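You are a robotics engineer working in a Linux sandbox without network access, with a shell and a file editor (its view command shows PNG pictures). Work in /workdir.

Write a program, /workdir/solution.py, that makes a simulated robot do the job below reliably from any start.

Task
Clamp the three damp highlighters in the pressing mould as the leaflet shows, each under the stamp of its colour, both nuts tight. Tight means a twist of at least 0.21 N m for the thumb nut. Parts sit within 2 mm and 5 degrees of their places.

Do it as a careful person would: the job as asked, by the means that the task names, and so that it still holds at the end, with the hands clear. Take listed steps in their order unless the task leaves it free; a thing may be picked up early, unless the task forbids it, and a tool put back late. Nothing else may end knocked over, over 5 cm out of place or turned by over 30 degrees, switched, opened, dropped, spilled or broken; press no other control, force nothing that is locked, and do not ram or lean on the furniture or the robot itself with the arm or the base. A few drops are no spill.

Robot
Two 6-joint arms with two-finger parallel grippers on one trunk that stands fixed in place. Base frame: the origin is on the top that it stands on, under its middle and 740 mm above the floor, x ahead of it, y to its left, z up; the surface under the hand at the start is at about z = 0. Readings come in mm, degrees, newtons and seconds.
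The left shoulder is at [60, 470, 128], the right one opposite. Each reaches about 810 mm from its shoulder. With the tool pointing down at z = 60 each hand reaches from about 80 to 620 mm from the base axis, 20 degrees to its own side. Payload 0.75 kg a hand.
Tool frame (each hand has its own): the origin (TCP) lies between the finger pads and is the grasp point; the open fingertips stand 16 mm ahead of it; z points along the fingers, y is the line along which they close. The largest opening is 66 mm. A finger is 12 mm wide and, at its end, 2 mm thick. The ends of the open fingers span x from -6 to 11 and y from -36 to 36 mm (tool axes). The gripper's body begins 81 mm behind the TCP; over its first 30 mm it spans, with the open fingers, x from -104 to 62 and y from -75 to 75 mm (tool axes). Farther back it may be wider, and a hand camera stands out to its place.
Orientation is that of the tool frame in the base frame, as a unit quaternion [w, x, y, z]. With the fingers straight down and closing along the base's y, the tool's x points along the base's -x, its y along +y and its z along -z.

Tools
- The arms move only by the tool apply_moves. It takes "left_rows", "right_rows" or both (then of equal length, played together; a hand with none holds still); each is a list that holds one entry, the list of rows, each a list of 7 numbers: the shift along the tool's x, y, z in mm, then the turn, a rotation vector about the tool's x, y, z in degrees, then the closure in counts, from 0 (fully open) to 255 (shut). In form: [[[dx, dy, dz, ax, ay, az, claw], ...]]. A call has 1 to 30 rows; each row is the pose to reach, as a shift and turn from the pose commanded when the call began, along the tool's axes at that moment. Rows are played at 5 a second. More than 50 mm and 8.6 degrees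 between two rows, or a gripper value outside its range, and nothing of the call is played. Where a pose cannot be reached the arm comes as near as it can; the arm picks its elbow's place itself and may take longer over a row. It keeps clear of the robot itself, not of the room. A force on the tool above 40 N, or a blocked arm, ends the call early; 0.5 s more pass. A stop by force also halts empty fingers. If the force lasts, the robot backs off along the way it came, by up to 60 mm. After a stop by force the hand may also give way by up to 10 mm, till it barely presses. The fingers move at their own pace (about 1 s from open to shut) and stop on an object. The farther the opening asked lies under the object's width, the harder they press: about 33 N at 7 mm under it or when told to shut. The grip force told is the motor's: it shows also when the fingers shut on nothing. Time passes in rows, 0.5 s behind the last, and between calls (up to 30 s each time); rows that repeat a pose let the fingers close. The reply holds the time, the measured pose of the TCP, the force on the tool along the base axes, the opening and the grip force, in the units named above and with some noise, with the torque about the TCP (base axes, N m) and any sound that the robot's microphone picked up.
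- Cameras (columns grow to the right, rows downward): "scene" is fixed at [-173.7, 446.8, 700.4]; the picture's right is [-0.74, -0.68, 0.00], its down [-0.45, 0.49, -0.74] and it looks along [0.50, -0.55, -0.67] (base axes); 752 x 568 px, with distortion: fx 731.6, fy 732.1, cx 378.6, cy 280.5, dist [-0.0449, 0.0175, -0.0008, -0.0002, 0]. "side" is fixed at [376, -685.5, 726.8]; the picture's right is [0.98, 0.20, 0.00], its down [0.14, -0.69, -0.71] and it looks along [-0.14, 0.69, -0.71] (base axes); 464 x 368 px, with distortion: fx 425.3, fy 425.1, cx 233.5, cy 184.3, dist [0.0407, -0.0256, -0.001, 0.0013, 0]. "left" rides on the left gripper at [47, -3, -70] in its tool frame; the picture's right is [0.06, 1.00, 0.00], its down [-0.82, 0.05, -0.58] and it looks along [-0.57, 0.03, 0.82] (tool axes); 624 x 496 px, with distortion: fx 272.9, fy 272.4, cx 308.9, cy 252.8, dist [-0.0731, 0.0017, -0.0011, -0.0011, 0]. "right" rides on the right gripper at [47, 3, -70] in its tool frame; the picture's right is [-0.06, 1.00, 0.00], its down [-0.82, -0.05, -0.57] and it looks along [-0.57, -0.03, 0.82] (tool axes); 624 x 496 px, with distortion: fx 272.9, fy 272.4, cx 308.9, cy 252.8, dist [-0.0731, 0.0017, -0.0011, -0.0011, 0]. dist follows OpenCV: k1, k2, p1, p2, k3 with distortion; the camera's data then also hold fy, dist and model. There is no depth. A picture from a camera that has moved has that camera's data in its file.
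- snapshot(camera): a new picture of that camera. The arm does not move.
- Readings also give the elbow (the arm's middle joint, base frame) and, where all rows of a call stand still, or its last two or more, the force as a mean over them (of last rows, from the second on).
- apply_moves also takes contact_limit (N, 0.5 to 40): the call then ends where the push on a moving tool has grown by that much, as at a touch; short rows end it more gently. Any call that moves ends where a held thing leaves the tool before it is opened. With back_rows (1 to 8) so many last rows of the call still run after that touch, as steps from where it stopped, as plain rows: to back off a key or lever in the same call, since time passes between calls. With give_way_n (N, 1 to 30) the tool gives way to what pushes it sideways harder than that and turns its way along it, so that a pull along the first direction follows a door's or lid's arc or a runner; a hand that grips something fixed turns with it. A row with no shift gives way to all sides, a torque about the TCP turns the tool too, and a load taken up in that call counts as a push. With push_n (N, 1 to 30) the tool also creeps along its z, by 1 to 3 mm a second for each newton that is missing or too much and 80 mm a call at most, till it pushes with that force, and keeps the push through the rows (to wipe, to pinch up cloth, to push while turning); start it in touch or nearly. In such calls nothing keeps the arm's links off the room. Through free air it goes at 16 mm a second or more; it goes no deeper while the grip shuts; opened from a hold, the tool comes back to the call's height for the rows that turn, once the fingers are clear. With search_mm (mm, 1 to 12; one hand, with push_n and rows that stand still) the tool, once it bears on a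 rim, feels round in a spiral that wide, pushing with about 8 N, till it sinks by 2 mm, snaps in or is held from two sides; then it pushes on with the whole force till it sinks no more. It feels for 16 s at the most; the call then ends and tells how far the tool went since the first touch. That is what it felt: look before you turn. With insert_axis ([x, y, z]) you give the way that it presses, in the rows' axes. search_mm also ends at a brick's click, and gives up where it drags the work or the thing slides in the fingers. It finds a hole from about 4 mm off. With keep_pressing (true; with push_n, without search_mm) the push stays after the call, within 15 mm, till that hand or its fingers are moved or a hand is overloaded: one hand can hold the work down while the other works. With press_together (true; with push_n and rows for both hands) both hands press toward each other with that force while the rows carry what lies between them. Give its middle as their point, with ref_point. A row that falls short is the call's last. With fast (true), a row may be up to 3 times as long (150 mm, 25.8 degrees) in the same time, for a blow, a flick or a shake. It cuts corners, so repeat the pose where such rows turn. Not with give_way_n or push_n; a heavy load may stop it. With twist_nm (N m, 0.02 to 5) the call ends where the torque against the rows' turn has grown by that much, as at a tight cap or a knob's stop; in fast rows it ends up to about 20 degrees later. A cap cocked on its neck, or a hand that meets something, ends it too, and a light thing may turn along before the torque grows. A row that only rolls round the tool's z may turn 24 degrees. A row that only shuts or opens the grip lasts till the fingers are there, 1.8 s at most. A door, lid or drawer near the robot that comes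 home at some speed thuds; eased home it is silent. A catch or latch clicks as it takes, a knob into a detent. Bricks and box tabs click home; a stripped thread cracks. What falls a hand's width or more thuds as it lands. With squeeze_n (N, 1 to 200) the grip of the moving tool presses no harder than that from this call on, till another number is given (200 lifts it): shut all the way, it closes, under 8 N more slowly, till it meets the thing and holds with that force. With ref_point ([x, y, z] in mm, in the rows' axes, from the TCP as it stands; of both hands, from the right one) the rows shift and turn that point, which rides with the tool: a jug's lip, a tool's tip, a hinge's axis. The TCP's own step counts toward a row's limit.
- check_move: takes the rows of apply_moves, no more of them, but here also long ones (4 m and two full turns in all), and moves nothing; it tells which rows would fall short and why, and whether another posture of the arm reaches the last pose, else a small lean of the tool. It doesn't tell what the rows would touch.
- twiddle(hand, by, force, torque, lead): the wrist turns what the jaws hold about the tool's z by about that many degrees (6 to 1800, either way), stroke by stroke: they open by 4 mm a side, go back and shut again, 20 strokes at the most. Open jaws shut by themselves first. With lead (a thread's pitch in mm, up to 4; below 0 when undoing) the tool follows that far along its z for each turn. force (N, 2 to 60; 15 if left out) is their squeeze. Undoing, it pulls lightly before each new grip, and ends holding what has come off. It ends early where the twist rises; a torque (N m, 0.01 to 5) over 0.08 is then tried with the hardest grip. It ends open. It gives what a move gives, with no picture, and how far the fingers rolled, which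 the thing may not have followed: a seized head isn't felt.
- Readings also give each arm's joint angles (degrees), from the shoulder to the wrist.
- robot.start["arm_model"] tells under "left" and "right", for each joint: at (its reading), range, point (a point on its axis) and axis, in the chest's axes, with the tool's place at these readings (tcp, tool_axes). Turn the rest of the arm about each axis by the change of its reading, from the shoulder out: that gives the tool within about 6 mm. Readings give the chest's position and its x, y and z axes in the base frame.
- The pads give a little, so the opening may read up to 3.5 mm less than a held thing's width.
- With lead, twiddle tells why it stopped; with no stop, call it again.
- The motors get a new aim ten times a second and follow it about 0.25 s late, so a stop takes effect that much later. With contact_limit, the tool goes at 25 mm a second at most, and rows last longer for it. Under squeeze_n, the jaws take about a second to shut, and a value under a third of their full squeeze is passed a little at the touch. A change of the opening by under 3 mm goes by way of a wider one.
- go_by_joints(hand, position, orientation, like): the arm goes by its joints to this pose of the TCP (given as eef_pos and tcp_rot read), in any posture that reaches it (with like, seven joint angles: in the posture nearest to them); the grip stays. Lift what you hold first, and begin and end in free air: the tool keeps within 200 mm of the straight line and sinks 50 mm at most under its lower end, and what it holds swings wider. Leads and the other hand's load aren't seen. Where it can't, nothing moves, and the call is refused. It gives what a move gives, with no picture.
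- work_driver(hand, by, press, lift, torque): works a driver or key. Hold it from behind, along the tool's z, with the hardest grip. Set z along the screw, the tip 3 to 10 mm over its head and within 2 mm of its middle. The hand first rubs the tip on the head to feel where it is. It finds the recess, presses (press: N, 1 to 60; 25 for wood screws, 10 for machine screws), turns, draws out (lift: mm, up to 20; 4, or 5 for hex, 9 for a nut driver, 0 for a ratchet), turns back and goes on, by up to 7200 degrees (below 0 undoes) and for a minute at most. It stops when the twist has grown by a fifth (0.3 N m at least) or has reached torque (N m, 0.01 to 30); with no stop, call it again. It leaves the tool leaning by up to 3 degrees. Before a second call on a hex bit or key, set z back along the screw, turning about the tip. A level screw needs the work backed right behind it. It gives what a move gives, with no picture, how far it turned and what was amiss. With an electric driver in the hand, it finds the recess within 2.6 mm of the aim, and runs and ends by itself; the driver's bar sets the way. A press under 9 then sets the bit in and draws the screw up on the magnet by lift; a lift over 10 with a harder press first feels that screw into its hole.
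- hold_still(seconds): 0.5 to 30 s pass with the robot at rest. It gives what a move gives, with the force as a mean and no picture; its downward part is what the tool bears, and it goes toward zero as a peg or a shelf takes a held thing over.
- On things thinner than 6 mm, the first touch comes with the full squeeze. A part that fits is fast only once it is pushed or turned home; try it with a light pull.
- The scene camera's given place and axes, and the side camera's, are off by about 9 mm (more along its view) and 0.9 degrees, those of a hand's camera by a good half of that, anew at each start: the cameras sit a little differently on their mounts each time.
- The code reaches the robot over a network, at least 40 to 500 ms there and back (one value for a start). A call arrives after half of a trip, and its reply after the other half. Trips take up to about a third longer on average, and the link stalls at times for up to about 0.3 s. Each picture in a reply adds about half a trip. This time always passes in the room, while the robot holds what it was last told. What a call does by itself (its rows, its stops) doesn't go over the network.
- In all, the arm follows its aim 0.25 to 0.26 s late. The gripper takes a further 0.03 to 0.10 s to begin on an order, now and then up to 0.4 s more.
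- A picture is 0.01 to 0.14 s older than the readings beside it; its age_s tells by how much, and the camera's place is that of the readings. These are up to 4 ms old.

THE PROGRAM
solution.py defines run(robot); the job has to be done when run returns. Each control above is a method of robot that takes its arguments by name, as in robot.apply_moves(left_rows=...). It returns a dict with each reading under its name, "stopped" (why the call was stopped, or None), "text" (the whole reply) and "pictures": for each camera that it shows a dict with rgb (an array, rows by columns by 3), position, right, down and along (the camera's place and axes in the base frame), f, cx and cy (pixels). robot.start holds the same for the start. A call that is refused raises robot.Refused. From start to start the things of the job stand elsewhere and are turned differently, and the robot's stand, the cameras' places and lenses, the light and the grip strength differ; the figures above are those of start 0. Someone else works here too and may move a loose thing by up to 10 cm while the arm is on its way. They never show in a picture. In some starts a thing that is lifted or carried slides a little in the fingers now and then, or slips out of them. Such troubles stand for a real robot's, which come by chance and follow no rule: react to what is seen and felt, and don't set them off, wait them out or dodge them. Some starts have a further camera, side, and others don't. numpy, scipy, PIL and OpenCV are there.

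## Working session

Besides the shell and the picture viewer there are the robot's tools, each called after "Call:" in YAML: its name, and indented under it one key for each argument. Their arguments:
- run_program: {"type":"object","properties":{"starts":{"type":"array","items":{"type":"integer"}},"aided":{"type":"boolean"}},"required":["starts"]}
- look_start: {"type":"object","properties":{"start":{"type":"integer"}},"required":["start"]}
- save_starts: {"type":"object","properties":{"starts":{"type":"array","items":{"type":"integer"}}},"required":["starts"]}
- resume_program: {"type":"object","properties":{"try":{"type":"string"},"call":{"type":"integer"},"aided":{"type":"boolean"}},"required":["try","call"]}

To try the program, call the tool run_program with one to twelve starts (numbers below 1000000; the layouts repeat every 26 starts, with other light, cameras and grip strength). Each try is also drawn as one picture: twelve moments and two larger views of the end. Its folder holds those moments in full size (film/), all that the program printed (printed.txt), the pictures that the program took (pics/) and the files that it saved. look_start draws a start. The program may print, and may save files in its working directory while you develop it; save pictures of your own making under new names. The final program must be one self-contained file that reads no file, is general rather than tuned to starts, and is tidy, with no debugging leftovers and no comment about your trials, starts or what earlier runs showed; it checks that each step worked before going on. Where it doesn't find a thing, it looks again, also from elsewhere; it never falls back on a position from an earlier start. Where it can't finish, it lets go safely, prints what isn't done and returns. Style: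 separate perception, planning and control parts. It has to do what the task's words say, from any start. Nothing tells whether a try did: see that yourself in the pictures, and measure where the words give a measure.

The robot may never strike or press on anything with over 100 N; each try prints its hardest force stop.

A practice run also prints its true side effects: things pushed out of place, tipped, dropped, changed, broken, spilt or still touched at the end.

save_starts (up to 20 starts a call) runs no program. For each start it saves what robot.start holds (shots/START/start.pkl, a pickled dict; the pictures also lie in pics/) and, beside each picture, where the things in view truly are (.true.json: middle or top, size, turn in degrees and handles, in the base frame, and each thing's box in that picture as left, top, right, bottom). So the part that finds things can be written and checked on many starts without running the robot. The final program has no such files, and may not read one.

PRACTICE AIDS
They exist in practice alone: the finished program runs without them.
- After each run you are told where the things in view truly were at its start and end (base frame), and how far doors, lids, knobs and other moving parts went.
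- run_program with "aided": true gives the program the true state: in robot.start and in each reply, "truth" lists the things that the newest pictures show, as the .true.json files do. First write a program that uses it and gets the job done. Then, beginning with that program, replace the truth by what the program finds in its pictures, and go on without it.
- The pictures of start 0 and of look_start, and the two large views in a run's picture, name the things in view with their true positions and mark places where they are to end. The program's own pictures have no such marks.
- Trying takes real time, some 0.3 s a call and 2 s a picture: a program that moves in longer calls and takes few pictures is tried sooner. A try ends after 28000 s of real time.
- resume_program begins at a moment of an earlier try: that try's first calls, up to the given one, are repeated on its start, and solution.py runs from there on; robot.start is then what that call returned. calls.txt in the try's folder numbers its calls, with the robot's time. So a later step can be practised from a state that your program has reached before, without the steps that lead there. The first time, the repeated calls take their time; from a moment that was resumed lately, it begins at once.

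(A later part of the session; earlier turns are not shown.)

```bash
cd /workdir; sed -n 107,310p src/e_plan.py; sed -n 303,350p src/c_vision.py
```

```text
    """Chooses hands, grips, free spots and ways that keep clear of what is known."""

    def __init__(self, scene):
        self.scene = scene

    def clearance(self, points, ignored=None):
        """The least distance from the things, for each set of points."""
        flat = points.reshape(-1, 3)
        result = np.full(len(flat), FAR)
        for thing in self.scene.known() + self.scene.fixtures + self.scene.pedestals:
            if thing is not ignored:
                local, solids = transform(inverse(thing.pose), flat), thing.shape.solids
                near = np.flatnonzero(local[:, 2] < thing.shape.height + FAR)
                near = near[solids[0][0].distance(local[near]) < FAR]
                local = local[near]
                for area, _, high in solids:
                    away = np.hypot(np.maximum(area.distance(local), 0),
                                    np.maximum(local[:, 2] - high, 0))
                    result[near] = np.minimum(result[near], away)
        return result.reshape(len(points), -1).min(1)

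    def room(self, tools, opening, part):
        """For each tool pose, how far the fingertips and the rest of the hand keep from things."""
        local = gripper_points(opening)
        points = np.array([transform(tool, local) for tool in tools])
        tips, rest = points[:, local[:, 2] > 5], points[:, local[:, 2] <= 5]
        from_board = np.where(tips[..., 2] < BOARD_TOP, self.scene.beyond_edge(tips), FAR)
        return np.array([np.clip(from_board.min(1), 0, self.clearance(tips, part)),
                         self.clearance(rest, part)])

    def opening_for(self, step, tool):
        """The opening on the way down: the usual one, or less where the fingertips need room."""
        openings = np.linspace(step.handling.opening, step.handling.width + 8, 3)
        rooms = [min(self.room([tool], opening, step.part).min(), 5) for opening in openings]
        return openings[np.argmax(rooms + 0.1 * openings)]

    def bearing(self, hand, position):
        x, y = position[:2] - self.scene.eyes[hand].kinematics.shoulder[:2]
        return np.arctan2(y, x) / RAD

    def twist(self, hand, tool):
        """About how far the wrist is rolled from its middle."""
        heading = np.arctan2(tool[1, 1], tool[0, 1]) / RAD - 90
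        return wrap(heading - self.bearing(hand, tool[:3, 3]))

    def spare_reach(self, hand, tool):
        return self.scene.eyes[hand].kinematics.spare_reach(tool)

    def within_reach(self, hand, tool):
        """The pose, drawn toward the shoulder if the arm is too short for it."""
        inward = -rotation((0, 0, self.bearing(hand, tool[:3, 3])))[:, 0]
        while self.spare_reach(hand, tool) < 14 and tool[2, 3] < 400:
            tool = shifted(tool, *3 * inward)
        return tool

    def best_turn(self, hand, frame, grip, step, opening, rise, change=0.0):
        """The cheapest of the part's equal poses; any but the frame's own costs a change more."""
        frames = [frame @ pose(turn=(0, 0, turn)) for turn in step.handling.turns]
        tools = [frame @ grip for frame in frames]
        reach = np.array([self.spare_reach(hand, shifted(tool, z=rise)) for tool in tools])
        twist = np.abs([self.twist(hand, tool) for tool in tools])
        if reach.max() < 12:
            return np.inf, None
        room = self.room(tools, opening, step.part)
        crowding = (28 * np.maximum(1 - room / WANTED_ROOM, 0) ** 2 + 100 * (room < 1)).sum(0)
        costs = crowding + np.maximum(40 - reach, 0) ** 2 / 100 + (twist / 70) ** 2
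        costs[1:] += change
        costs[(reach < 12) | (twist > 162)] = np.inf
        return costs.min(), frames[costs.argmin()] if np.isfinite(costs.min()) else None

    def transfer(self, step, source, goal, rise, leans):
        """The cheapest way to take the part between two frames: its cost, hand and grip."""
        options = [(np.inf, None, None)]
        for hand, lean in itertools.product(HANDS, leans):
            grip = grip_of(step.handling, lean)
            taking = self.best_turn(hand, source, grip, step, step.handling.opening, 35)[0]
            if np.isfinite(taking):
                leaving = self.best_turn(hand, goal, grip, step, step.handling.width + 8, rise)[0]
                options.append((taking + leaving + 0.45 * abs(lean), hand, grip))
        return min(options, key=lambda option: option[0])

    def free_spots(self, part, count):
        """Level places on the board with room round the part, nearest to the mould first."""
        board, mould = self.scene.board, self.scene.mould
        outline = np.vstack([part.shape.base_points(8.0) * scale for scale in (1, 0.5)])
        spots = [level_pose(*transform(board.pose, (x, y, 0))[:2], BOARD_TOP, yaw_of(mould.pose))
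                 for x in range(-240, 241, 20) for y in range(-110, 111, 10)]
        points = np.array([transform(spot, outline) for spot in spots])
        inside = board.shape.footprint.distance(transform(inverse(board.pose), points)).max(1)
        room = self.clearance(points, part)
        costs = [distance(spot, mould.pose) + 0.5 * spot[0, 3] - 3 * min(free, 30)
                 for spot, free in zip(spots, room)]
        chosen = []
        for index in np.argsort(costs):
            if room[index] > 8 and inside[index] < -4 and len(chosen) < count:
                if all(distance(spots[index], other) > 35 for other in chosen):
                    chosen.append(spots[index])
        return chosen

    def resting_place(self, step, hand):
        """The free spot where this hand puts down most easily what it holds, if there is one."""
        grip = inverse(step.part.pose)
        options = [self.best_turn(hand, spot, grip, step, step.handling.opening, 15)
                   for spot in self.free_spots(step.part, 16)]
        return min(options, key=lambda option: option[0], default=(np.inf, None))[1]

    def next_move(self, step):
        """The hand and grip that take the part, and a spot to pass it on by, if one is needed."""
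        part, seat = step.part, self.scene.mould.pose @ step.seat
        is_nut = step.handling is NUT_GRIP
        seat_leans = (0,) if is_nut else step.handling.leans
        cost, hand, grip = self.transfer(step, part.pose, seat, step.entry + 15, seat_leans)
        if is_nut and self.scene.on_edge(part.shape, part.pose) and tilt_of(part.pose) > 4:
            cost += 500
        options = [(cost, hand, grip, None)]
        for spot in self.free_spots(part, 8) if cost > 30 else []:
            first, hand, grip = self.transfer(step, part.pose, spot, 15, step.handling.leans)
            second = self.transfer(step, spot, seat, step.entry + 15, seat_leans)[0]
            options.append((first + second + 10, hand, grip, spot))
        best = min(options, key=lambda option: option[0])
        if not np.isfinite(best[0]):
            raise Failure("the " + part.name + " is out of reach")
        return best[1:]

    def between(self, hand, start, goal, shares):
        """Poses on the straight way between two; the wrist rolls the way that it can."""
        twists = np.array([self.twist(hand, tool) for tool in (start, goal)])
        first, last = (rotation((0, 0, -twist - self.bearing(hand, tool[:3, 3]))) @ tool[:3, :3]
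                       for twist, tool in zip(twists, (start, goal)))
        tipping, result = rotation_vector(last @ first.T), []
        for share in shares:
            position = start[:3, 3] + share * (goal[:3, 3] - start[:3, 3])
            yaw = self.bearing(hand, position) + twists @ (1 - share, share)
            result.append(pose(position, rotation((0, 0, yaw)) @ rotation(share * tipping) @ first))
        return result

    def side_detours(self, start, goal, held):
        """The straight way and, for a carried part, those by either side of the mould.

        A detour lists spots to pass, each with the share of the wrist's roll done by then."""
        mould, detours = self.scene.mould.pose, [[]]
        for side in (-1, 1) if held else ():
            along = [transform(inverse(mould), tool[:3, 3])[0] for tool in (start, goal)]
            first, last = (transform(mould, (x, side * (64 + held.shape.footprint.half_y), 0))
                           for x in along)
            detours += [[(last, 1)], [(first, 0.5), (last, 1)]]
        return detours

    @staticmethod
    def open_detours(start, goal):
        """Ways that leave the robot's post, and come to it, head on; the hand rolls in between."""
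        first, last = (OPEN_RADIUS * unit(tool[:2, 3]) for tool in (start, goal))
        return [[(first, 0), (last, 1)], [(first, 0), (last, 0), (last, 1)],
                [(first, 0), (first, 1), (last, 1)]]

    def corners(self, hand, start, goal, detour, height):
        """A way at one height; to a higher goal it climbs at the last spot of its detour."""
        inner = self.between(hand, start, goal, [0] + [share for _, share in detour] + [1])
        for corner, (spot, _) in zip(inner[1:], detour):
            corner[:2, 3] = spot[:2]
        inner.insert(-1, inner[-2].copy())
        for index, corner in enumerate(inner):
            corner[2, 3] = height if index < len(inner) - 2 else max(height, goal[2, 3])
        return [start] + [self.within_reach(hand, tool) for tool in inner] + [goal]

    @staticmethod
    def effort(corners):
        """The length of a way; a stretch counts the more, the farther a part would fall from it."""
        places = np.array([corner[:3, 3] for corner in corners])
        heights = (places[1:, 2] + places[:-1, 2]) / 2 - FINGERTIP[2]
        return np.linalg.norm(np.diff(places, axis=0), axis=1) @ heights

    def route(self, hand, start, goal, opening, held=None):
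        """The corners of the clear way that takes the least effort."""
        body, (low, high) = gripper_points(opening), sorted((start[2, 3], goal[2, 3]))
        if held:
            outline = held.shape.base_points(7.0)
            body = np.vstack([body, transform(held.pose, np.r_[outline, outline * (1, 0.4, 1)])])
        kinds = [(self.side_detours(start, goal, held), start[2, 3] if held else high),
                 (self.open_detours(start, goal), low)]
        for margin, (detours, lowest) in itertools.product((13 if held else 22, 8, 3), kinds):
            ways = [self.corners(hand, start, goal, detour, lowest + rise)
                    for detour in detours for rise in ROUTE_RISES]
            for corners in sorted(ways, key=self.effort):
                if self.is_clear(hand, corners, body, margin):
                    return corners
        raise Setback("there is no clear way for the " + hand + " hand")

    def is_clear(self, hand, corners, body, margin):
        if max(abs(self.twist(hand, corner)) for corner in corners[2:]) > 168:
            return False
        tools = []
        for start, goal in zip(corners, corners[1:]):
            roll = abs(self.twist(hand, goal) - self.twist(hand, start))
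            length = distance(start, goal) + 1.5 * roll
            tools += self.between(hand, start, goal, np.linspace(0, 1, 2 + int(length / 14)))
        points = np.array([transform(tool, body) for tool in tools])
        swept = [np.linalg.norm(points[..., :2] - points[end, :, :2], axis=-1).max(1)
                 for end in (0, -1)]
        over_ground = (points[..., 2] - self.scene.ground(points)).min(1)
        room = np.maximum(np.minimum(self.clearance(points), over_ground), 0)
        return bool((room >= np.minimum(margin, 0.6 * np.minimum(*swept)) - 0.5).all())
class Plan:
    """What some pictures show of a window on the table, drawn as seen from above."""

    def __init__(self, pictures, window, ground, cell):
        xs, ys = np.arange(window[0], window[1], cell), np.arange(window[2], window[3], cell)
        self.grid = np.stack(np.meshgrid(xs, ys, indexing="ij"), -1)
        self.pictures, self.cell, self.floor = pictures, cell, ground(self.grid)
        self.level, self.views = None, []

    def layer(self, material, z):
        """How much each cell looks like the material at that height, from -0.4 to 0.6."""
        if z != self.level:
            self.level, self.views = z, []
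            points = np.dstack([self.grid, self.floor + z])
            for picture in self.pictures:
                pixels, shown = picture.project(points)
                shown[shown] = ~picture.behind_fingers(points[shown], 3.0)
                weights = unit(picture.camera[:3, 3] - points[shown])[:, 2] ** 3
                self.views.append((shown, weights, picture.colours(pixels)[shown]))
        total, weight = np.zeros(self.floor.shape), np.full(self.floor.shape, 0.01)
        for shown, weights, colours in self.views:
            total[shown] += weights * (material.likeness(colours) - 0.4)
            weight[shown] += weights
        return np.float32(total / weight)

    def candidates(self, shape, taken=False):
        """Level poses of a shape with their scores, best first; taken cells are left out."""
        keys = sorted({(patch.material, patch.z) for patch in shape.patches}, key=lambda k: k[1])
        layers = {key: self.layer(*key) for key in keys}
        span = int((np.hypot(shape.footprint.half_x, shape.footprint.half_y) + 36) / self.cell)
        steps = np.arange(-span, span + 1) * self.cell
        offsets = np.stack(np.meshgrid(steps, steps, indexing="ij"), -1)
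        best, best_yaw = np.full(self.floor.shape, -9.0), np.zeros(self.floor.shape)
        for yaw in shape.yaws:
            local, kernels = offsets @ rotation((0, 0, yaw))[:2, :2], dict.fromkeys(keys, 0.0)
            for patch in shape.patches:
                away = patch.area.distance(local)
                inside = (away > patch.band[0]) & (away <= patch.band[1])
                kernels[patch.material, patch.z] += inside * patch.weight / max(inside.sum(), 1)
            score = sum(cv2.filter2D(layers[key], -1, np.float32(kernels[key]),
                                     borderType=cv2.BORDER_CONSTANT) for key in keys)
            best_yaw[score > best] = yaw
            best = np.maximum(best, score)
        best[taken] = -9
        while best.max() > 0.15:
            index = np.unravel_index(best.argmax(), best.shape)
            yield best[index], level_pose(*self.grid[index], self.floor[index], best_yaw[index])
            best[np.linalg.norm(self.grid - self.grid[index], axis=-1) < 20] = -9
```

```bash
cd /workdir; ls; ls src dev; cat build.sh; wc -l src/*.py solution.py; cmp solution.py dev/final_024.py && echo same; diff -r src dev/src_024
```

```text
build.sh
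dev
mont.py
pics
runs
shots
show.py
solution.py
src
start0
dev:
ba0.pkl
ba0.py
base.py
cm.py
col0.py
dry.py
dry2.py
e1.py
e2.py
e3.py
e4.py
final_024.py
fr0.py
g0.py
g1.py
g2.py
g3.py
geo.py
hooks.py
j0.py
j1.py
j2.py
j3.py
kin0.py
lg.py
lib.py
meas.py
model0.py
mounts.pkl
n1.py
n2.py
n3.py
p1.py
p2.py
p3.py
p4.py
p5.py
plot.py
q1.py
q2.py
q3.py
q4.py
q5.py
r1.py
r2.py
r3.py
r4.py
rows.pkl
s1.py
s2.py
s3.py
seq.pkl
src_024
src_old_0
sub.py
sum.py
t.py
t1.py
th.py
tr.sh
v.py
z.py

src:
a_geom.py
b_shapes.py
c_vision.py
d_scene.py
e_plan.py
f_control.py
g_skills.py
h_job.py
#!/bin/bash
cd /workdir
if [ "$1" = final ]; then cat src/*.py > solution.py; else cat src/*.py dev/hooks.py $1 > solution.py; fi
python3 -c "import ast;ast.parse(open('/workdir/solution.py').read())" && wc -l solution.py
   144 src/a_geom.py
   306 src/b_shapes.py
   350 src/c_vision.py
   264 src/d_scene.py
   308 src/e_plan.py
   223 src/f_control.py
   306 src/g_skills.py
   220 src/h_job.py
  2112 solution.py
  4233 total
same
diff -r src/d_scene.py dev/src_024/d_scene.py
214,219c214,215
<     def relocate_held(self, thing, picture, firm, swing):
<         """Fits a held part, which may have slid, swung or, least likely, tipped far over."""
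<         def moved(across, down, turn, spread):
<             return (pad @ pose((across, 0, down), (0, turn, 0)) @ inverse(pad) @ held,
<                     (4, 0.5, 4, 1.5, spread, 1.5))
< 
---
>     def relocate_held(self, thing, picture, firm):
>         """Fits a held part, which may have slid or swung between the pads."""
222,226c218,222
<         guesses += [moved(across, down, turn * swing, swing) for across, down, turn in (
<             (0, 4, 0), (0, 10, 0), (-7, 2, 0), (7, 2, 0), (0, 0, -1.5), (0, 0, 1.5), (0, 16, 0))]
<         share = self.best_fit(thing, [picture], guesses)
<         return self.best_fit(thing, [picture], [moved(0, 4, turn, 8) for turn in (-28, 28)],
<                              best=(share, thing.pose), enough=0.65 if firm else 0.85)
---
>         for across, down, swing in ((0, 4, 0), (0, 10, 0), (-7, 2, 0), (7, 2, 0), (0, 0, -12),
>                                     (0, 0, 12), (0, 16, 0), (0, 4, -28), (0, 4, 28)):
>             guesses.append((pad @ pose((across, 0, down), (0, swing, 0)) @ inverse(pad) @ held,
>                             (4, 0.5, 4, 1.5, 8, 1.5)))
>         return self.best_fit(thing, [picture], guesses, enough=0.72 if firm else 0.85)
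diff -r src/e_plan.py dev/src_024/e_plan.py
33d32
<     swing: float = 8.0    # about how far it swings when it slides; little if it hangs low
39c38
< STAMP_GRIP = Handling(21, 40, 12.5, 25, ANY_TURN, (0, -8, 8, -16, 16), True, swing=1.0)
---
> STAMP_GRIP = Handling(21, 40, 12.5, 25, ANY_TURN, (0, -8, 8, -16, 16), True)
73c72
<                    MOULD_TOP + 12 - POWDER_TOP, 1.0) for colour, x in POCKETS.items()]
---
>                    MOULD_TOP + 12 - POWDER_TOP, 1.2) for colour, x in POCKETS.items()]
diff -r src/g_skills.py dev/src_024/g_skills.py
84c84
<     def see_held(self, step):
---
>     def watch(self, step):
88,92c88
<         handling = step.handling
<         return self.scene.relocate_held(step.part, self.look(), handling.firm, handling.swing)
< 
<     def watch(self, step):
<         if self.see_held(step) < 0.45:
---
>         if self.scene.relocate_held(step.part, self.look(), step.handling.firm) < 0.45:
125c121,123
<         self.see_held(step)
---
>         if not self.holds(step):
>             raise Setback("the " + part.name + " has slipped out")
>         self.scene.relocate_held(part, self.look(), step.handling.firm)
diff -r src/h_job.py dev/src_024/h_job.py
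14d13
< EASING = 0.06          # by so much more a part may lie beside its seat with each new attempt
100c99
<     def is_seated(self, step, picture, tolerance):
---
>     def is_seated(self, step, picture):
109c108
<         return beside < tolerance and over < 1.2 * len(step.feet) and tilt_of(part.pose) < 3
---
>         return beside < step.tolerance and over < 1.2 * len(step.feet) and tilt_of(part.pose) < 3
111c110
<     def place(self, step, tolerance):
---
>     def place(self, step):
122,123c121
<         elif (not is_nut and beside < 3 and over < 3
<               and self.is_seated(step, hand.last_picture, tolerance)):
---
>         elif not is_nut and beside < 3 and over < 3 and self.is_seated(step, hand.last_picture):
134c132
<                 return self.is_seated(step, hand.let_go(step), tolerance)
---
>                 return self.is_seated(step, hand.let_go(step))
147c145
<         for attempt in range(10):
---
>         for _ in range(10):
150c148
<                 step.part.seated = self.place(step, step.tolerance + attempt * EASING)
---
>                 step.part.seated = self.place(step)
```

```bash
cd /workdir; cat src/a_geom.py src/b_shapes.py
```

```text
"""Clamps three highlighter pans in the pressing mould.

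Order of work, as on the leaflet: pans, guide plate, stamps, clamp bar, thumb nuts.
Lengths are in millimetres and angles in degrees; a pose is a 4 x 4 matrix.
"""
import itertools
from dataclasses import dataclass

import cv2
import numpy as np
from scipy import ndimage
from scipy.linalg import block_diag

# --------------------------------------------------------------------------------------
# Geometry
# --------------------------------------------------------------------------------------

RAD = np.pi / 180
UP = np.array([0.0, 0.0, 1.0])


def unit(v):
    return v / np.maximum(np.linalg.norm(v, axis=-1, keepdims=True), 1e-12)


def wrap(angle, period=360.0):
    return (angle + period / 2) % period - period / 2


def rotation(vector):
    """The matrix of a rotation vector."""
    return cv2.Rodrigues(np.asarray(vector, float) * RAD)[0]


def rotation_vector(matrix):
    half = np.array([matrix[2, 1] - matrix[1, 2], matrix[0, 2] - matrix[2, 0],
                     matrix[1, 0] - matrix[0, 1]]) / 2
    cosine = (np.trace(matrix) - 1) / 2
    if cosine < -0.99:
        return cv2.Rodrigues(np.ascontiguousarray(matrix))[0].ravel() / RAD
    return unit(half) * np.arctan2(np.linalg.norm(half), cosine) / RAD


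def pose(position=(0, 0, 0), turn=(0, 0, 0)):
    """A pose from a position and a rotation vector or matrix."""
    result = np.eye(4)
    result[:3, :3] = turn if np.ndim(turn) == 2 else rotation(turn)
    result[:3, 3] = position
    return result


def level_pose(x, y, z, yaw=0.0):
    return pose((x, y, z), (0, 0, yaw))


def quaternion_pose(position, quaternion):
    w, axis = quaternion[0], np.array(quaternion[1:], float)
    return pose(position, unit(axis) * 2 * np.arctan2(np.linalg.norm(axis), w) / RAD)


def inverse(frame):
    return pose(-frame[:3, :3].T @ frame[:3, 3], frame[:3, :3].T)


def transform(frame, points):
    return np.asarray(points, float) @ frame[:3, :3].T + frame[:3, 3]


def nudged(frame, change):
    """The pose shifted by change[:3] and turned about its origin by change[3:] (outer axes)."""
    return pose(frame[:3, 3] + change[:3], rotation(change[3:]) @ frame[:3, :3])


def shifted(frame, x=0.0, y=0.0, z=0.0):
    return pose((x, y, z)) @ frame


def difference(goal, frame):
    """The change for which nudged(frame, change) is the goal."""
    return np.r_[goal[:3, 3] - frame[:3, 3], rotation_vector(goal[:3, :3] @ frame[:3, :3].T)]


def yaw_of(frame):
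    return np.arctan2(frame[1, 0], frame[0, 0]) / RAD


def tilt_of(frame):
    return np.arccos(np.clip(frame[2, 2], -1, 1)) / RAD


def distance(first, second):
    return float(np.linalg.norm(first[:3, 3] - second[:3, 3]))


class Kinematics:
    """The chain of one arm, as the motors' readings describe it."""

    def __init__(self, start, hand):
        model = start["arm_model"][hand]
        chest = pose(start["chest position"], np.array(start["chest axes"], float).T)
        self.used = [j for j, axis in enumerate(model["axis"]) if any(axis)]
        self.home = np.array(model["at"], float)[self.used]
        self.axes = unit(np.array(model["axis"], float)[self.used]) @ chest[:3, :3].T
        self.points = transform(chest, np.array(model["point"], float)[self.used])
        left, _, right = np.linalg.svd(np.array(model["tool_axes"], float).T)
        self.tool = chest @ pose(model["tcp"], left @ right)
        self.shoulder, elbow, wrist = self.points[[1, 2, 4]]
        self.length = np.linalg.norm(elbow - self.shoulder) + np.linalg.norm(wrist - elbow)
        self.wrist_in_tool = transform(inverse(self.tool), wrist)
        self.roll_sense = np.sign(self.axes[5] @ self.tool[:3, 2])

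    def chain(self, joints):
        """The tool's pose, and a point on each joint's axis with its direction."""
        turn, shift = np.eye(3), np.zeros(3)
        points, axes = np.empty((6, 3)), np.empty((6, 3))
        for j, (axis, point) in enumerate(zip(self.axes, self.points)):
            points[j], axes[j] = turn @ point + shift, turn @ axis
            turn = turn @ rotation(axis * (joints[j] - self.home[j]))
            shift = points[j] - turn @ point
        return pose(shift, turn) @ self.tool, points, axes

    def forward(self, joints):
        return self.chain(joints)[0]

    def jacobian(self, joints):
        tool, points, axes = self.chain(joints)
        return tool, np.vstack([np.cross(axes, tool[:3, 3] - points).T * RAD, axes.T])

    def solve(self, goal, joints):
        """The joints near the given ones that bring the tool to the goal."""
        joints = np.array(joints, float)
        for _ in range(40):
            tool, jacobian = self.jacobian(joints)
            error = difference(goal, tool)
            step = np.linalg.solve(jacobian.T @ jacobian + 1e-4 * np.eye(6), jacobian.T @ error)
            largest = np.abs(step).max()
            joints += step * min(1.0, 20.0 / max(largest, 1e-9))
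            if largest < 1e-3:
                break
        return joints

    def spare_reach(self, tool):
        """By how much the arm is short of being stretched straight at this tool pose."""
        return self.length - np.linalg.norm(transform(tool, self.wrist_in_tool) - self.shoulder)


# --------------------------------------------------------------------------------------
# What the things look like
# --------------------------------------------------------------------------------------


def ramp(values, zero, one):
    return np.clip((values - zero) / (one - zero), 0, 1)


def brightest(colours):
    return np.maximum(np.maximum(colours[..., 0], colours[..., 1]), colours[..., 2])


def hue(colours):
    """Red over green and green over blue, as logarithms; the grey board has (0, 0)."""
    logs = np.log(colours + 0.04)
    return logs[..., 0] - logs[..., 1], logs[..., 1] - logs[..., 2]


def tint(angle, tolerance, faint, full):
    """A colour by its direction from grey; glare may wash it out down to faint."""
    def likeness(colours):
        red, yellow = hue(colours)
        return (ramp(np.abs(np.arctan2(yellow, red) / RAD - angle), tolerance + 5, tolerance - 3)
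                * ramp(np.hypot(red, yellow), faint, full) * ramp(brightest(colours), 0.25, 0.45))
    return likeness


def greyness(colours):
    return ramp(np.hypot(*hue(colours)), 0.22, 0.12)


def whiteness(colours):
    return greyness(colours) * ramp(colours[..., 2], 1.25, 1.7)


def darkness(colours):
    return ramp(brightest(colours), 0.9, 0.5)


def gloom(colours):
    return ramp(np.log(brightest(colours) + 0.02), -0.3, -1.8)


def blueness(colours):
    return ramp(sum(hue(colours)), -0.18, -0.4) * ramp(colours[..., 2], 0.4, 0.7)


@dataclass(frozen=True, eq=False)
class Material:
    """likeness tells it from afar; contrast mixes r, g, b so that it is higher inside."""
    likeness: object
    contrast: tuple
    profile: str = "step"
    plain: bool = False   # it has no colour to tell it by, but stands out where it lies loose

    def tells(self, loose):
        """Whether its edges count when a fit is judged."""
        return self.likeness is not None or (self.plain and loose)


GREY = Material(greyness, (-1.5, 0, 1.5))
WHITE = Material(whiteness, (0, 0, 1))
BLACK = Material(darkness, (-0.6, -0.6, -0.6))
HOLE = Material(gloom, (-1, -1, -1))
BLUE = Material(blueness, (-1.4, 0, 1.4))
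TINTS = {"gold": Material(tint(68, 9, 0.38, 0.52), (1, 0, -1)),
         "rose": Material(tint(-8, 16, 0.12, 0.26), (1.2, -1.2, 0)),
         "bronze": Material(tint(39, 12, 0.17, 0.32), (1.9, -2.1, 0.2))}
LIT = Material(None, (0.4, 0.4, 0.6))
METAL = Material(None, (0.4, 0.4, 0.4), "any step")
POLISHED = Material(None, (0.4, 0.4, 0.4), "any step", True)
GROOVE = Material(None, (0.4, 0.4, 0.4), "line")


@dataclass(frozen=True)
class Area:
    """A rectangle with rounded corners in a thing's own x, y."""
    half_x: float
    half_y: float
    corner: float = 0.0
    x: float = 0.0
    y: float = 0.0

    def distance(self, points):
        """Negative inside."""
        along = np.abs(points[..., 0] - self.x) - self.half_x + self.corner
        across = np.abs(points[..., 1] - self.y) - self.half_y + self.corner
        return (np.hypot(np.maximum(along, 0), np.maximum(across, 0))
                + np.minimum(np.maximum(along, across), 0) - self.corner)

    def outline(self, spacing):
        """Points round it and the outward directions there; corners are left out."""
        if self.corner == self.half_x == self.half_y:
            angles = np.linspace(0, 2 * np.pi, max(16, int(6.3 * self.corner / spacing)), False)
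            outward = np.c_[np.cos(angles), np.sin(angles)]
            return self.corner * outward + (self.x, self.y), outward
        points, outward = [], []
        half = np.array([self.half_x, self.half_y])
        for normal in np.array([(1, 0), (0, 1), (-1, 0), (0, -1)]):
            along = normal[::-1]
            length = abs(half @ along) - self.corner - 2
            for step in np.linspace(-length, length, max(3, int(2 * length / spacing))):
                points.append(half * normal + step * along + (self.x, self.y))
                outward.append(normal)
        return np.array(points), np.array(outward, float)


def disc(radius, x=0.0):
    return Area(radius, radius, radius, x)


@dataclass(frozen=True)
class Pierced:
    """An area with holes in it."""
    area: Area
    holes: tuple

    def distance(self, points):
        return np.max([self.area.distance(points)]
                      + [-hole.distance(points) for hole in self.holes], axis=0)


@dataclass
class Edge:
    """Points of an edge; side says on which side of the thing it shows (near, far, both)."""
    points: np.ndarray
    tangents: np.ndarray
    outward: np.ndarray
    material: Material
    side: str = "both"


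def rim(area, z, material, side="both", spacing=3.0, hole=False):
    points, outward = area.outline(spacing)
    outward = np.c_[outward, np.zeros(len(points))] * (-1 if hole else 1)
    return Edge(np.c_[points, np.full(len(points), z)], np.cross(UP, outward), outward,
                material, side)


def silhouette(area, low, high, material, spacing=3.0):
    return [rim(area, high, material, "far", spacing), rim(area, low, material, "near", spacing)]


def block_edges(area, low, high, material, spacing=3.0):
    """A block's outline finds it; its top's rim, lit better than its walls, tells its place."""
    return [rim(area, high, material, "far", spacing), rim(area, high, LIT, "near", spacing),
            rim(area, low, Material(material.likeness, None), "near", spacing)]


def straight(start, end, outward, count, material):
    start, end = np.array(start, float), np.array(end, float)
    return Edge(np.linspace(start, end, count), np.tile(unit(end - start), (count, 1)),
                np.tile(np.array(outward, float), (count, 1)), material)


@dataclass
class Patch:
    """The band between two distances from an area's outline, where a material is (or is not)."""
    area: Area
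    z: float
    material: Material
    weight: float = 1.0
    band: tuple = (-1e3, -1.5)


@dataclass
class Shape:
    """A kind of thing. Its frame lies in the middle of its underside, x along its length."""
    footprint: Area
    height: float
    edges: list
    patches: list
    solids: list         # each an area between two heights, the widest first
    yaws: tuple = (0,)   # the turns in which it is searched for

    def base_points(self, spacing):
        """Points round its underside."""
        outline = self.footprint.outline(spacing)[0]
        return np.c_[outline, np.zeros(len(outline))]


BOARD_TOP = 8.0
MOULD_TOP = 16.0
POCKET_FLOOR = 13.5
STUD_TOP = 76.0
STUDS = (-87.0, 87.0)
POCKETS = {"gold": -52.0, "rose": 0.0, "bronze": 52.0}
LEAFLET_LEAN = np.tan(27 * RAD)


def board_shape():
    area = Area(280, 140, 14)
    return Shape(area, BOARD_TOP, silhouette(area, 0, BOARD_TOP, GREY, 9.0),
                 [Patch(area, BOARD_TOP, GREY, 1, (-45, 0)), Patch(area, 0, GREY, -1, (0, 35))],
                 [], range(0, 180, 5))


def mould_shape():
    area = Area(105, 42)
    edges, patches = [rim(area, MOULD_TOP + 0.2, METAL, spacing=6.0)], []
    for colour, x in POCKETS.items():
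        label = Area(21, 5, 0, x, -35)
        edges += [rim(label, MOULD_TOP + 0.4, TINTS[colour]),
                  rim(disc(22.4, x), MOULD_TOP + 0.2, GROOVE, spacing=5.0, hole=True)]
        patches += [Patch(label, MOULD_TOP, TINTS[colour], 1 / 3, (-1e3, 0)),
                    Patch(label, MOULD_TOP, TINTS[colour], -1 / 3, (4, 10))]
    solids = [(area, 0, MOULD_TOP)] + [(disc(4, x), MOULD_TOP, STUD_TOP) for x in STUDS]
    return Shape(area, STUD_TOP, edges, patches, solids, range(0, 360, 5))


def pan_shape(colour):
    area, powder, material = disc(22), disc(21.5), TINTS[colour]
    return Shape(area, 8, [rim(powder, 8, material, spacing=2.0)],
                 [Patch(powder, 8, material), Patch(powder, 8, material, -1, (3, 9))],
                 [(area, 0, 8)])


def stamp_shape(colour):
    area, knob, material = disc(21), disc(10.65), TINTS[colour]
    edges = [rim(knob, 32, Material(material.likeness, (0.7, 0.7, 0.7), "any colour"), "far", 1.5),
             rim(knob, 10.3, material, "near", 1.5), rim(area, 9.6, POLISHED, spacing=4.0)]
    return Shape(area, 32, edges,
                 [Patch(knob, 32, material, 0.5), Patch(knob, 20, material, 0.5),
                  Patch(knob, 20, material, -1, (7, 14))],
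                 [(area, 0, 10), (knob, 10, 32)])


def plate_shape():
    """Its wells are chamfered: the top of the wall that faces the camera is their clear edge."""
    area, wells = Area(99, 28), [disc(22.5, x) for x in POCKETS.values()]
    edges = [rim(area, 12, WHITE, "far", 4.0), rim(area, 12, LIT, "near", 4.0)]
    for well in wells:
        edges += [rim(well, 11.2, Material(WHITE.likeness, None), "far", hole=True),
                  rim(well, 11.2, LIT, "near", hole=True)]
    patches = [Patch(area, 12, WHITE, 0.5, (-6, -1)), Patch(area, 12, WHITE, -0.4, (5, 14))]
    for well in wells:
        patches += [Patch(well, 12, WHITE, 0.5 / 3, (1, 5)),
                    Patch(well, 12, WHITE, -0.6 / 3, (-1e3, -6))]
    return Shape(area, 12, edges, patches, [(Pierced(area, tuple(wells)), 0, 12)], range(0, 180, 5))


def bar_shape():
    area = Area(99, 13)
    edges = block_edges(area, 0, 10, BLUE, 4.0)
    edges += [rim(disc(4.5, x), 10, BLUE, "far", hole=True) for x in STUDS]
    patches = [Patch(area, 10, BLUE), Patch(area, 5, BLUE, -0.7, (6, 14))]
    patches += [Patch(disc(8, x), 5, BLUE, -0.3, (-1e3, 0)) for x in (-112, 112)]
    return Shape(area, 10, edges, patches, [(area, 0, 10)], range(0, 180, 5))


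def nut_shape():
    area, hole = disc(14.35), disc(4.27)
    edges = [rim(area, 16.6, BLACK, "far", 2.0), rim(hole, 17, HOLE, spacing=0.8),
             rim(disc(14.1), 5.2, Material(None, BLACK.contrast), "near", 3.0)]
    return Shape(area, 17, edges,
                 [Patch(area, 17, BLACK, 0.4), Patch(area, 8, BLACK, 0.3),
                  Patch(area, 8, BLACK, -0.7, (7, 14)),
                  Patch(hole, 17, HOLE, 1, (-1e3, -1)), Patch(hole, 17, HOLE, -1, (2, 8))],
                 [(area, 0, 17)])


def leaflet_shape():
    """It leans back from its front edge, which is its x axis."""
    def at(x, z):
        return x, LEAFLET_LEAN * z, z

    edges = [straight(at(-200, 2), at(200, 2), (0, -1, 0), 50, WHITE)]
    edges += [straight(at(x, 8), at(x, 150), (x / 210, 0, 0), 20, WHITE) for x in (-210, 210)]
    patches = [Patch(Area(210, 8, 0, 0, -12), 0, WHITE, -0.5, (-1e3, 0))]
    for z in (12, 60):
        patches += [Patch(Area(210, 6, 0, 0, at(0, z)[1]), z, WHITE, 0.5, (-1e3, 0))]
        patches += [Patch(Area(15, 6, 0, x, at(0, z)[1]), z, WHITE, -0.12, (-1e3, 0))
                    for x in (-228, 228)]
    solids = [(Area(210, 100 - at(0, z)[1] / 2, 0, 0, 100 + at(0, z)[1] / 2), z, z + 14)
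              for z in range(0, 265, 14)]
    return Shape(Area(210, 5), 265, edges, patches, solids, range(-120, -59, 2))


def pedestal_shape():
    return Shape(disc(16), 7, [], [], [(disc(16), 0, 7)])


def post_shape():
    return Shape(disc(52), 700, [], [], [(disc(52), 0, 45), (disc(42), 45, 100),
                                         (disc(25), 100, 700)])


def foot_shape():
    return Shape(disc(112), 130, [], [], [(disc(112), 0, 30), (disc(70), 30, 130)])


FINGERTIP = np.array([4.0, 0.0, 17.3])
FINGER_HULL = np.array([(9.4, -0.3, 16), (-1, -0.3, 16), (25, 4, -40), (25, 27, -40),
                        (27, 45, -58), (-29, 6, -70), (-29, 60, -70)])


def finger_shape(side):
    """The outer, inner and end edge of a finger in the tool's axes, with its pad at y = 0."""
    lines = [((9.80, 0.60, 14), (15.83, 13.74, -16), (1, 0, 1), 24),
             ((-1.93, 0.01, 13), (-15.58, 3.46, -29), (0, -1, 0), 24),
             ((7.40, -0.19, 16), (1.05, -0.23, 16), (0, -1, 0), 8)]
    edges = [straight(*np.array(line[:3]) * (1, side, 1), line[3], BLACK) for line in lines]
    return Shape(Area(6, 1), 0, edges, [], [])
```

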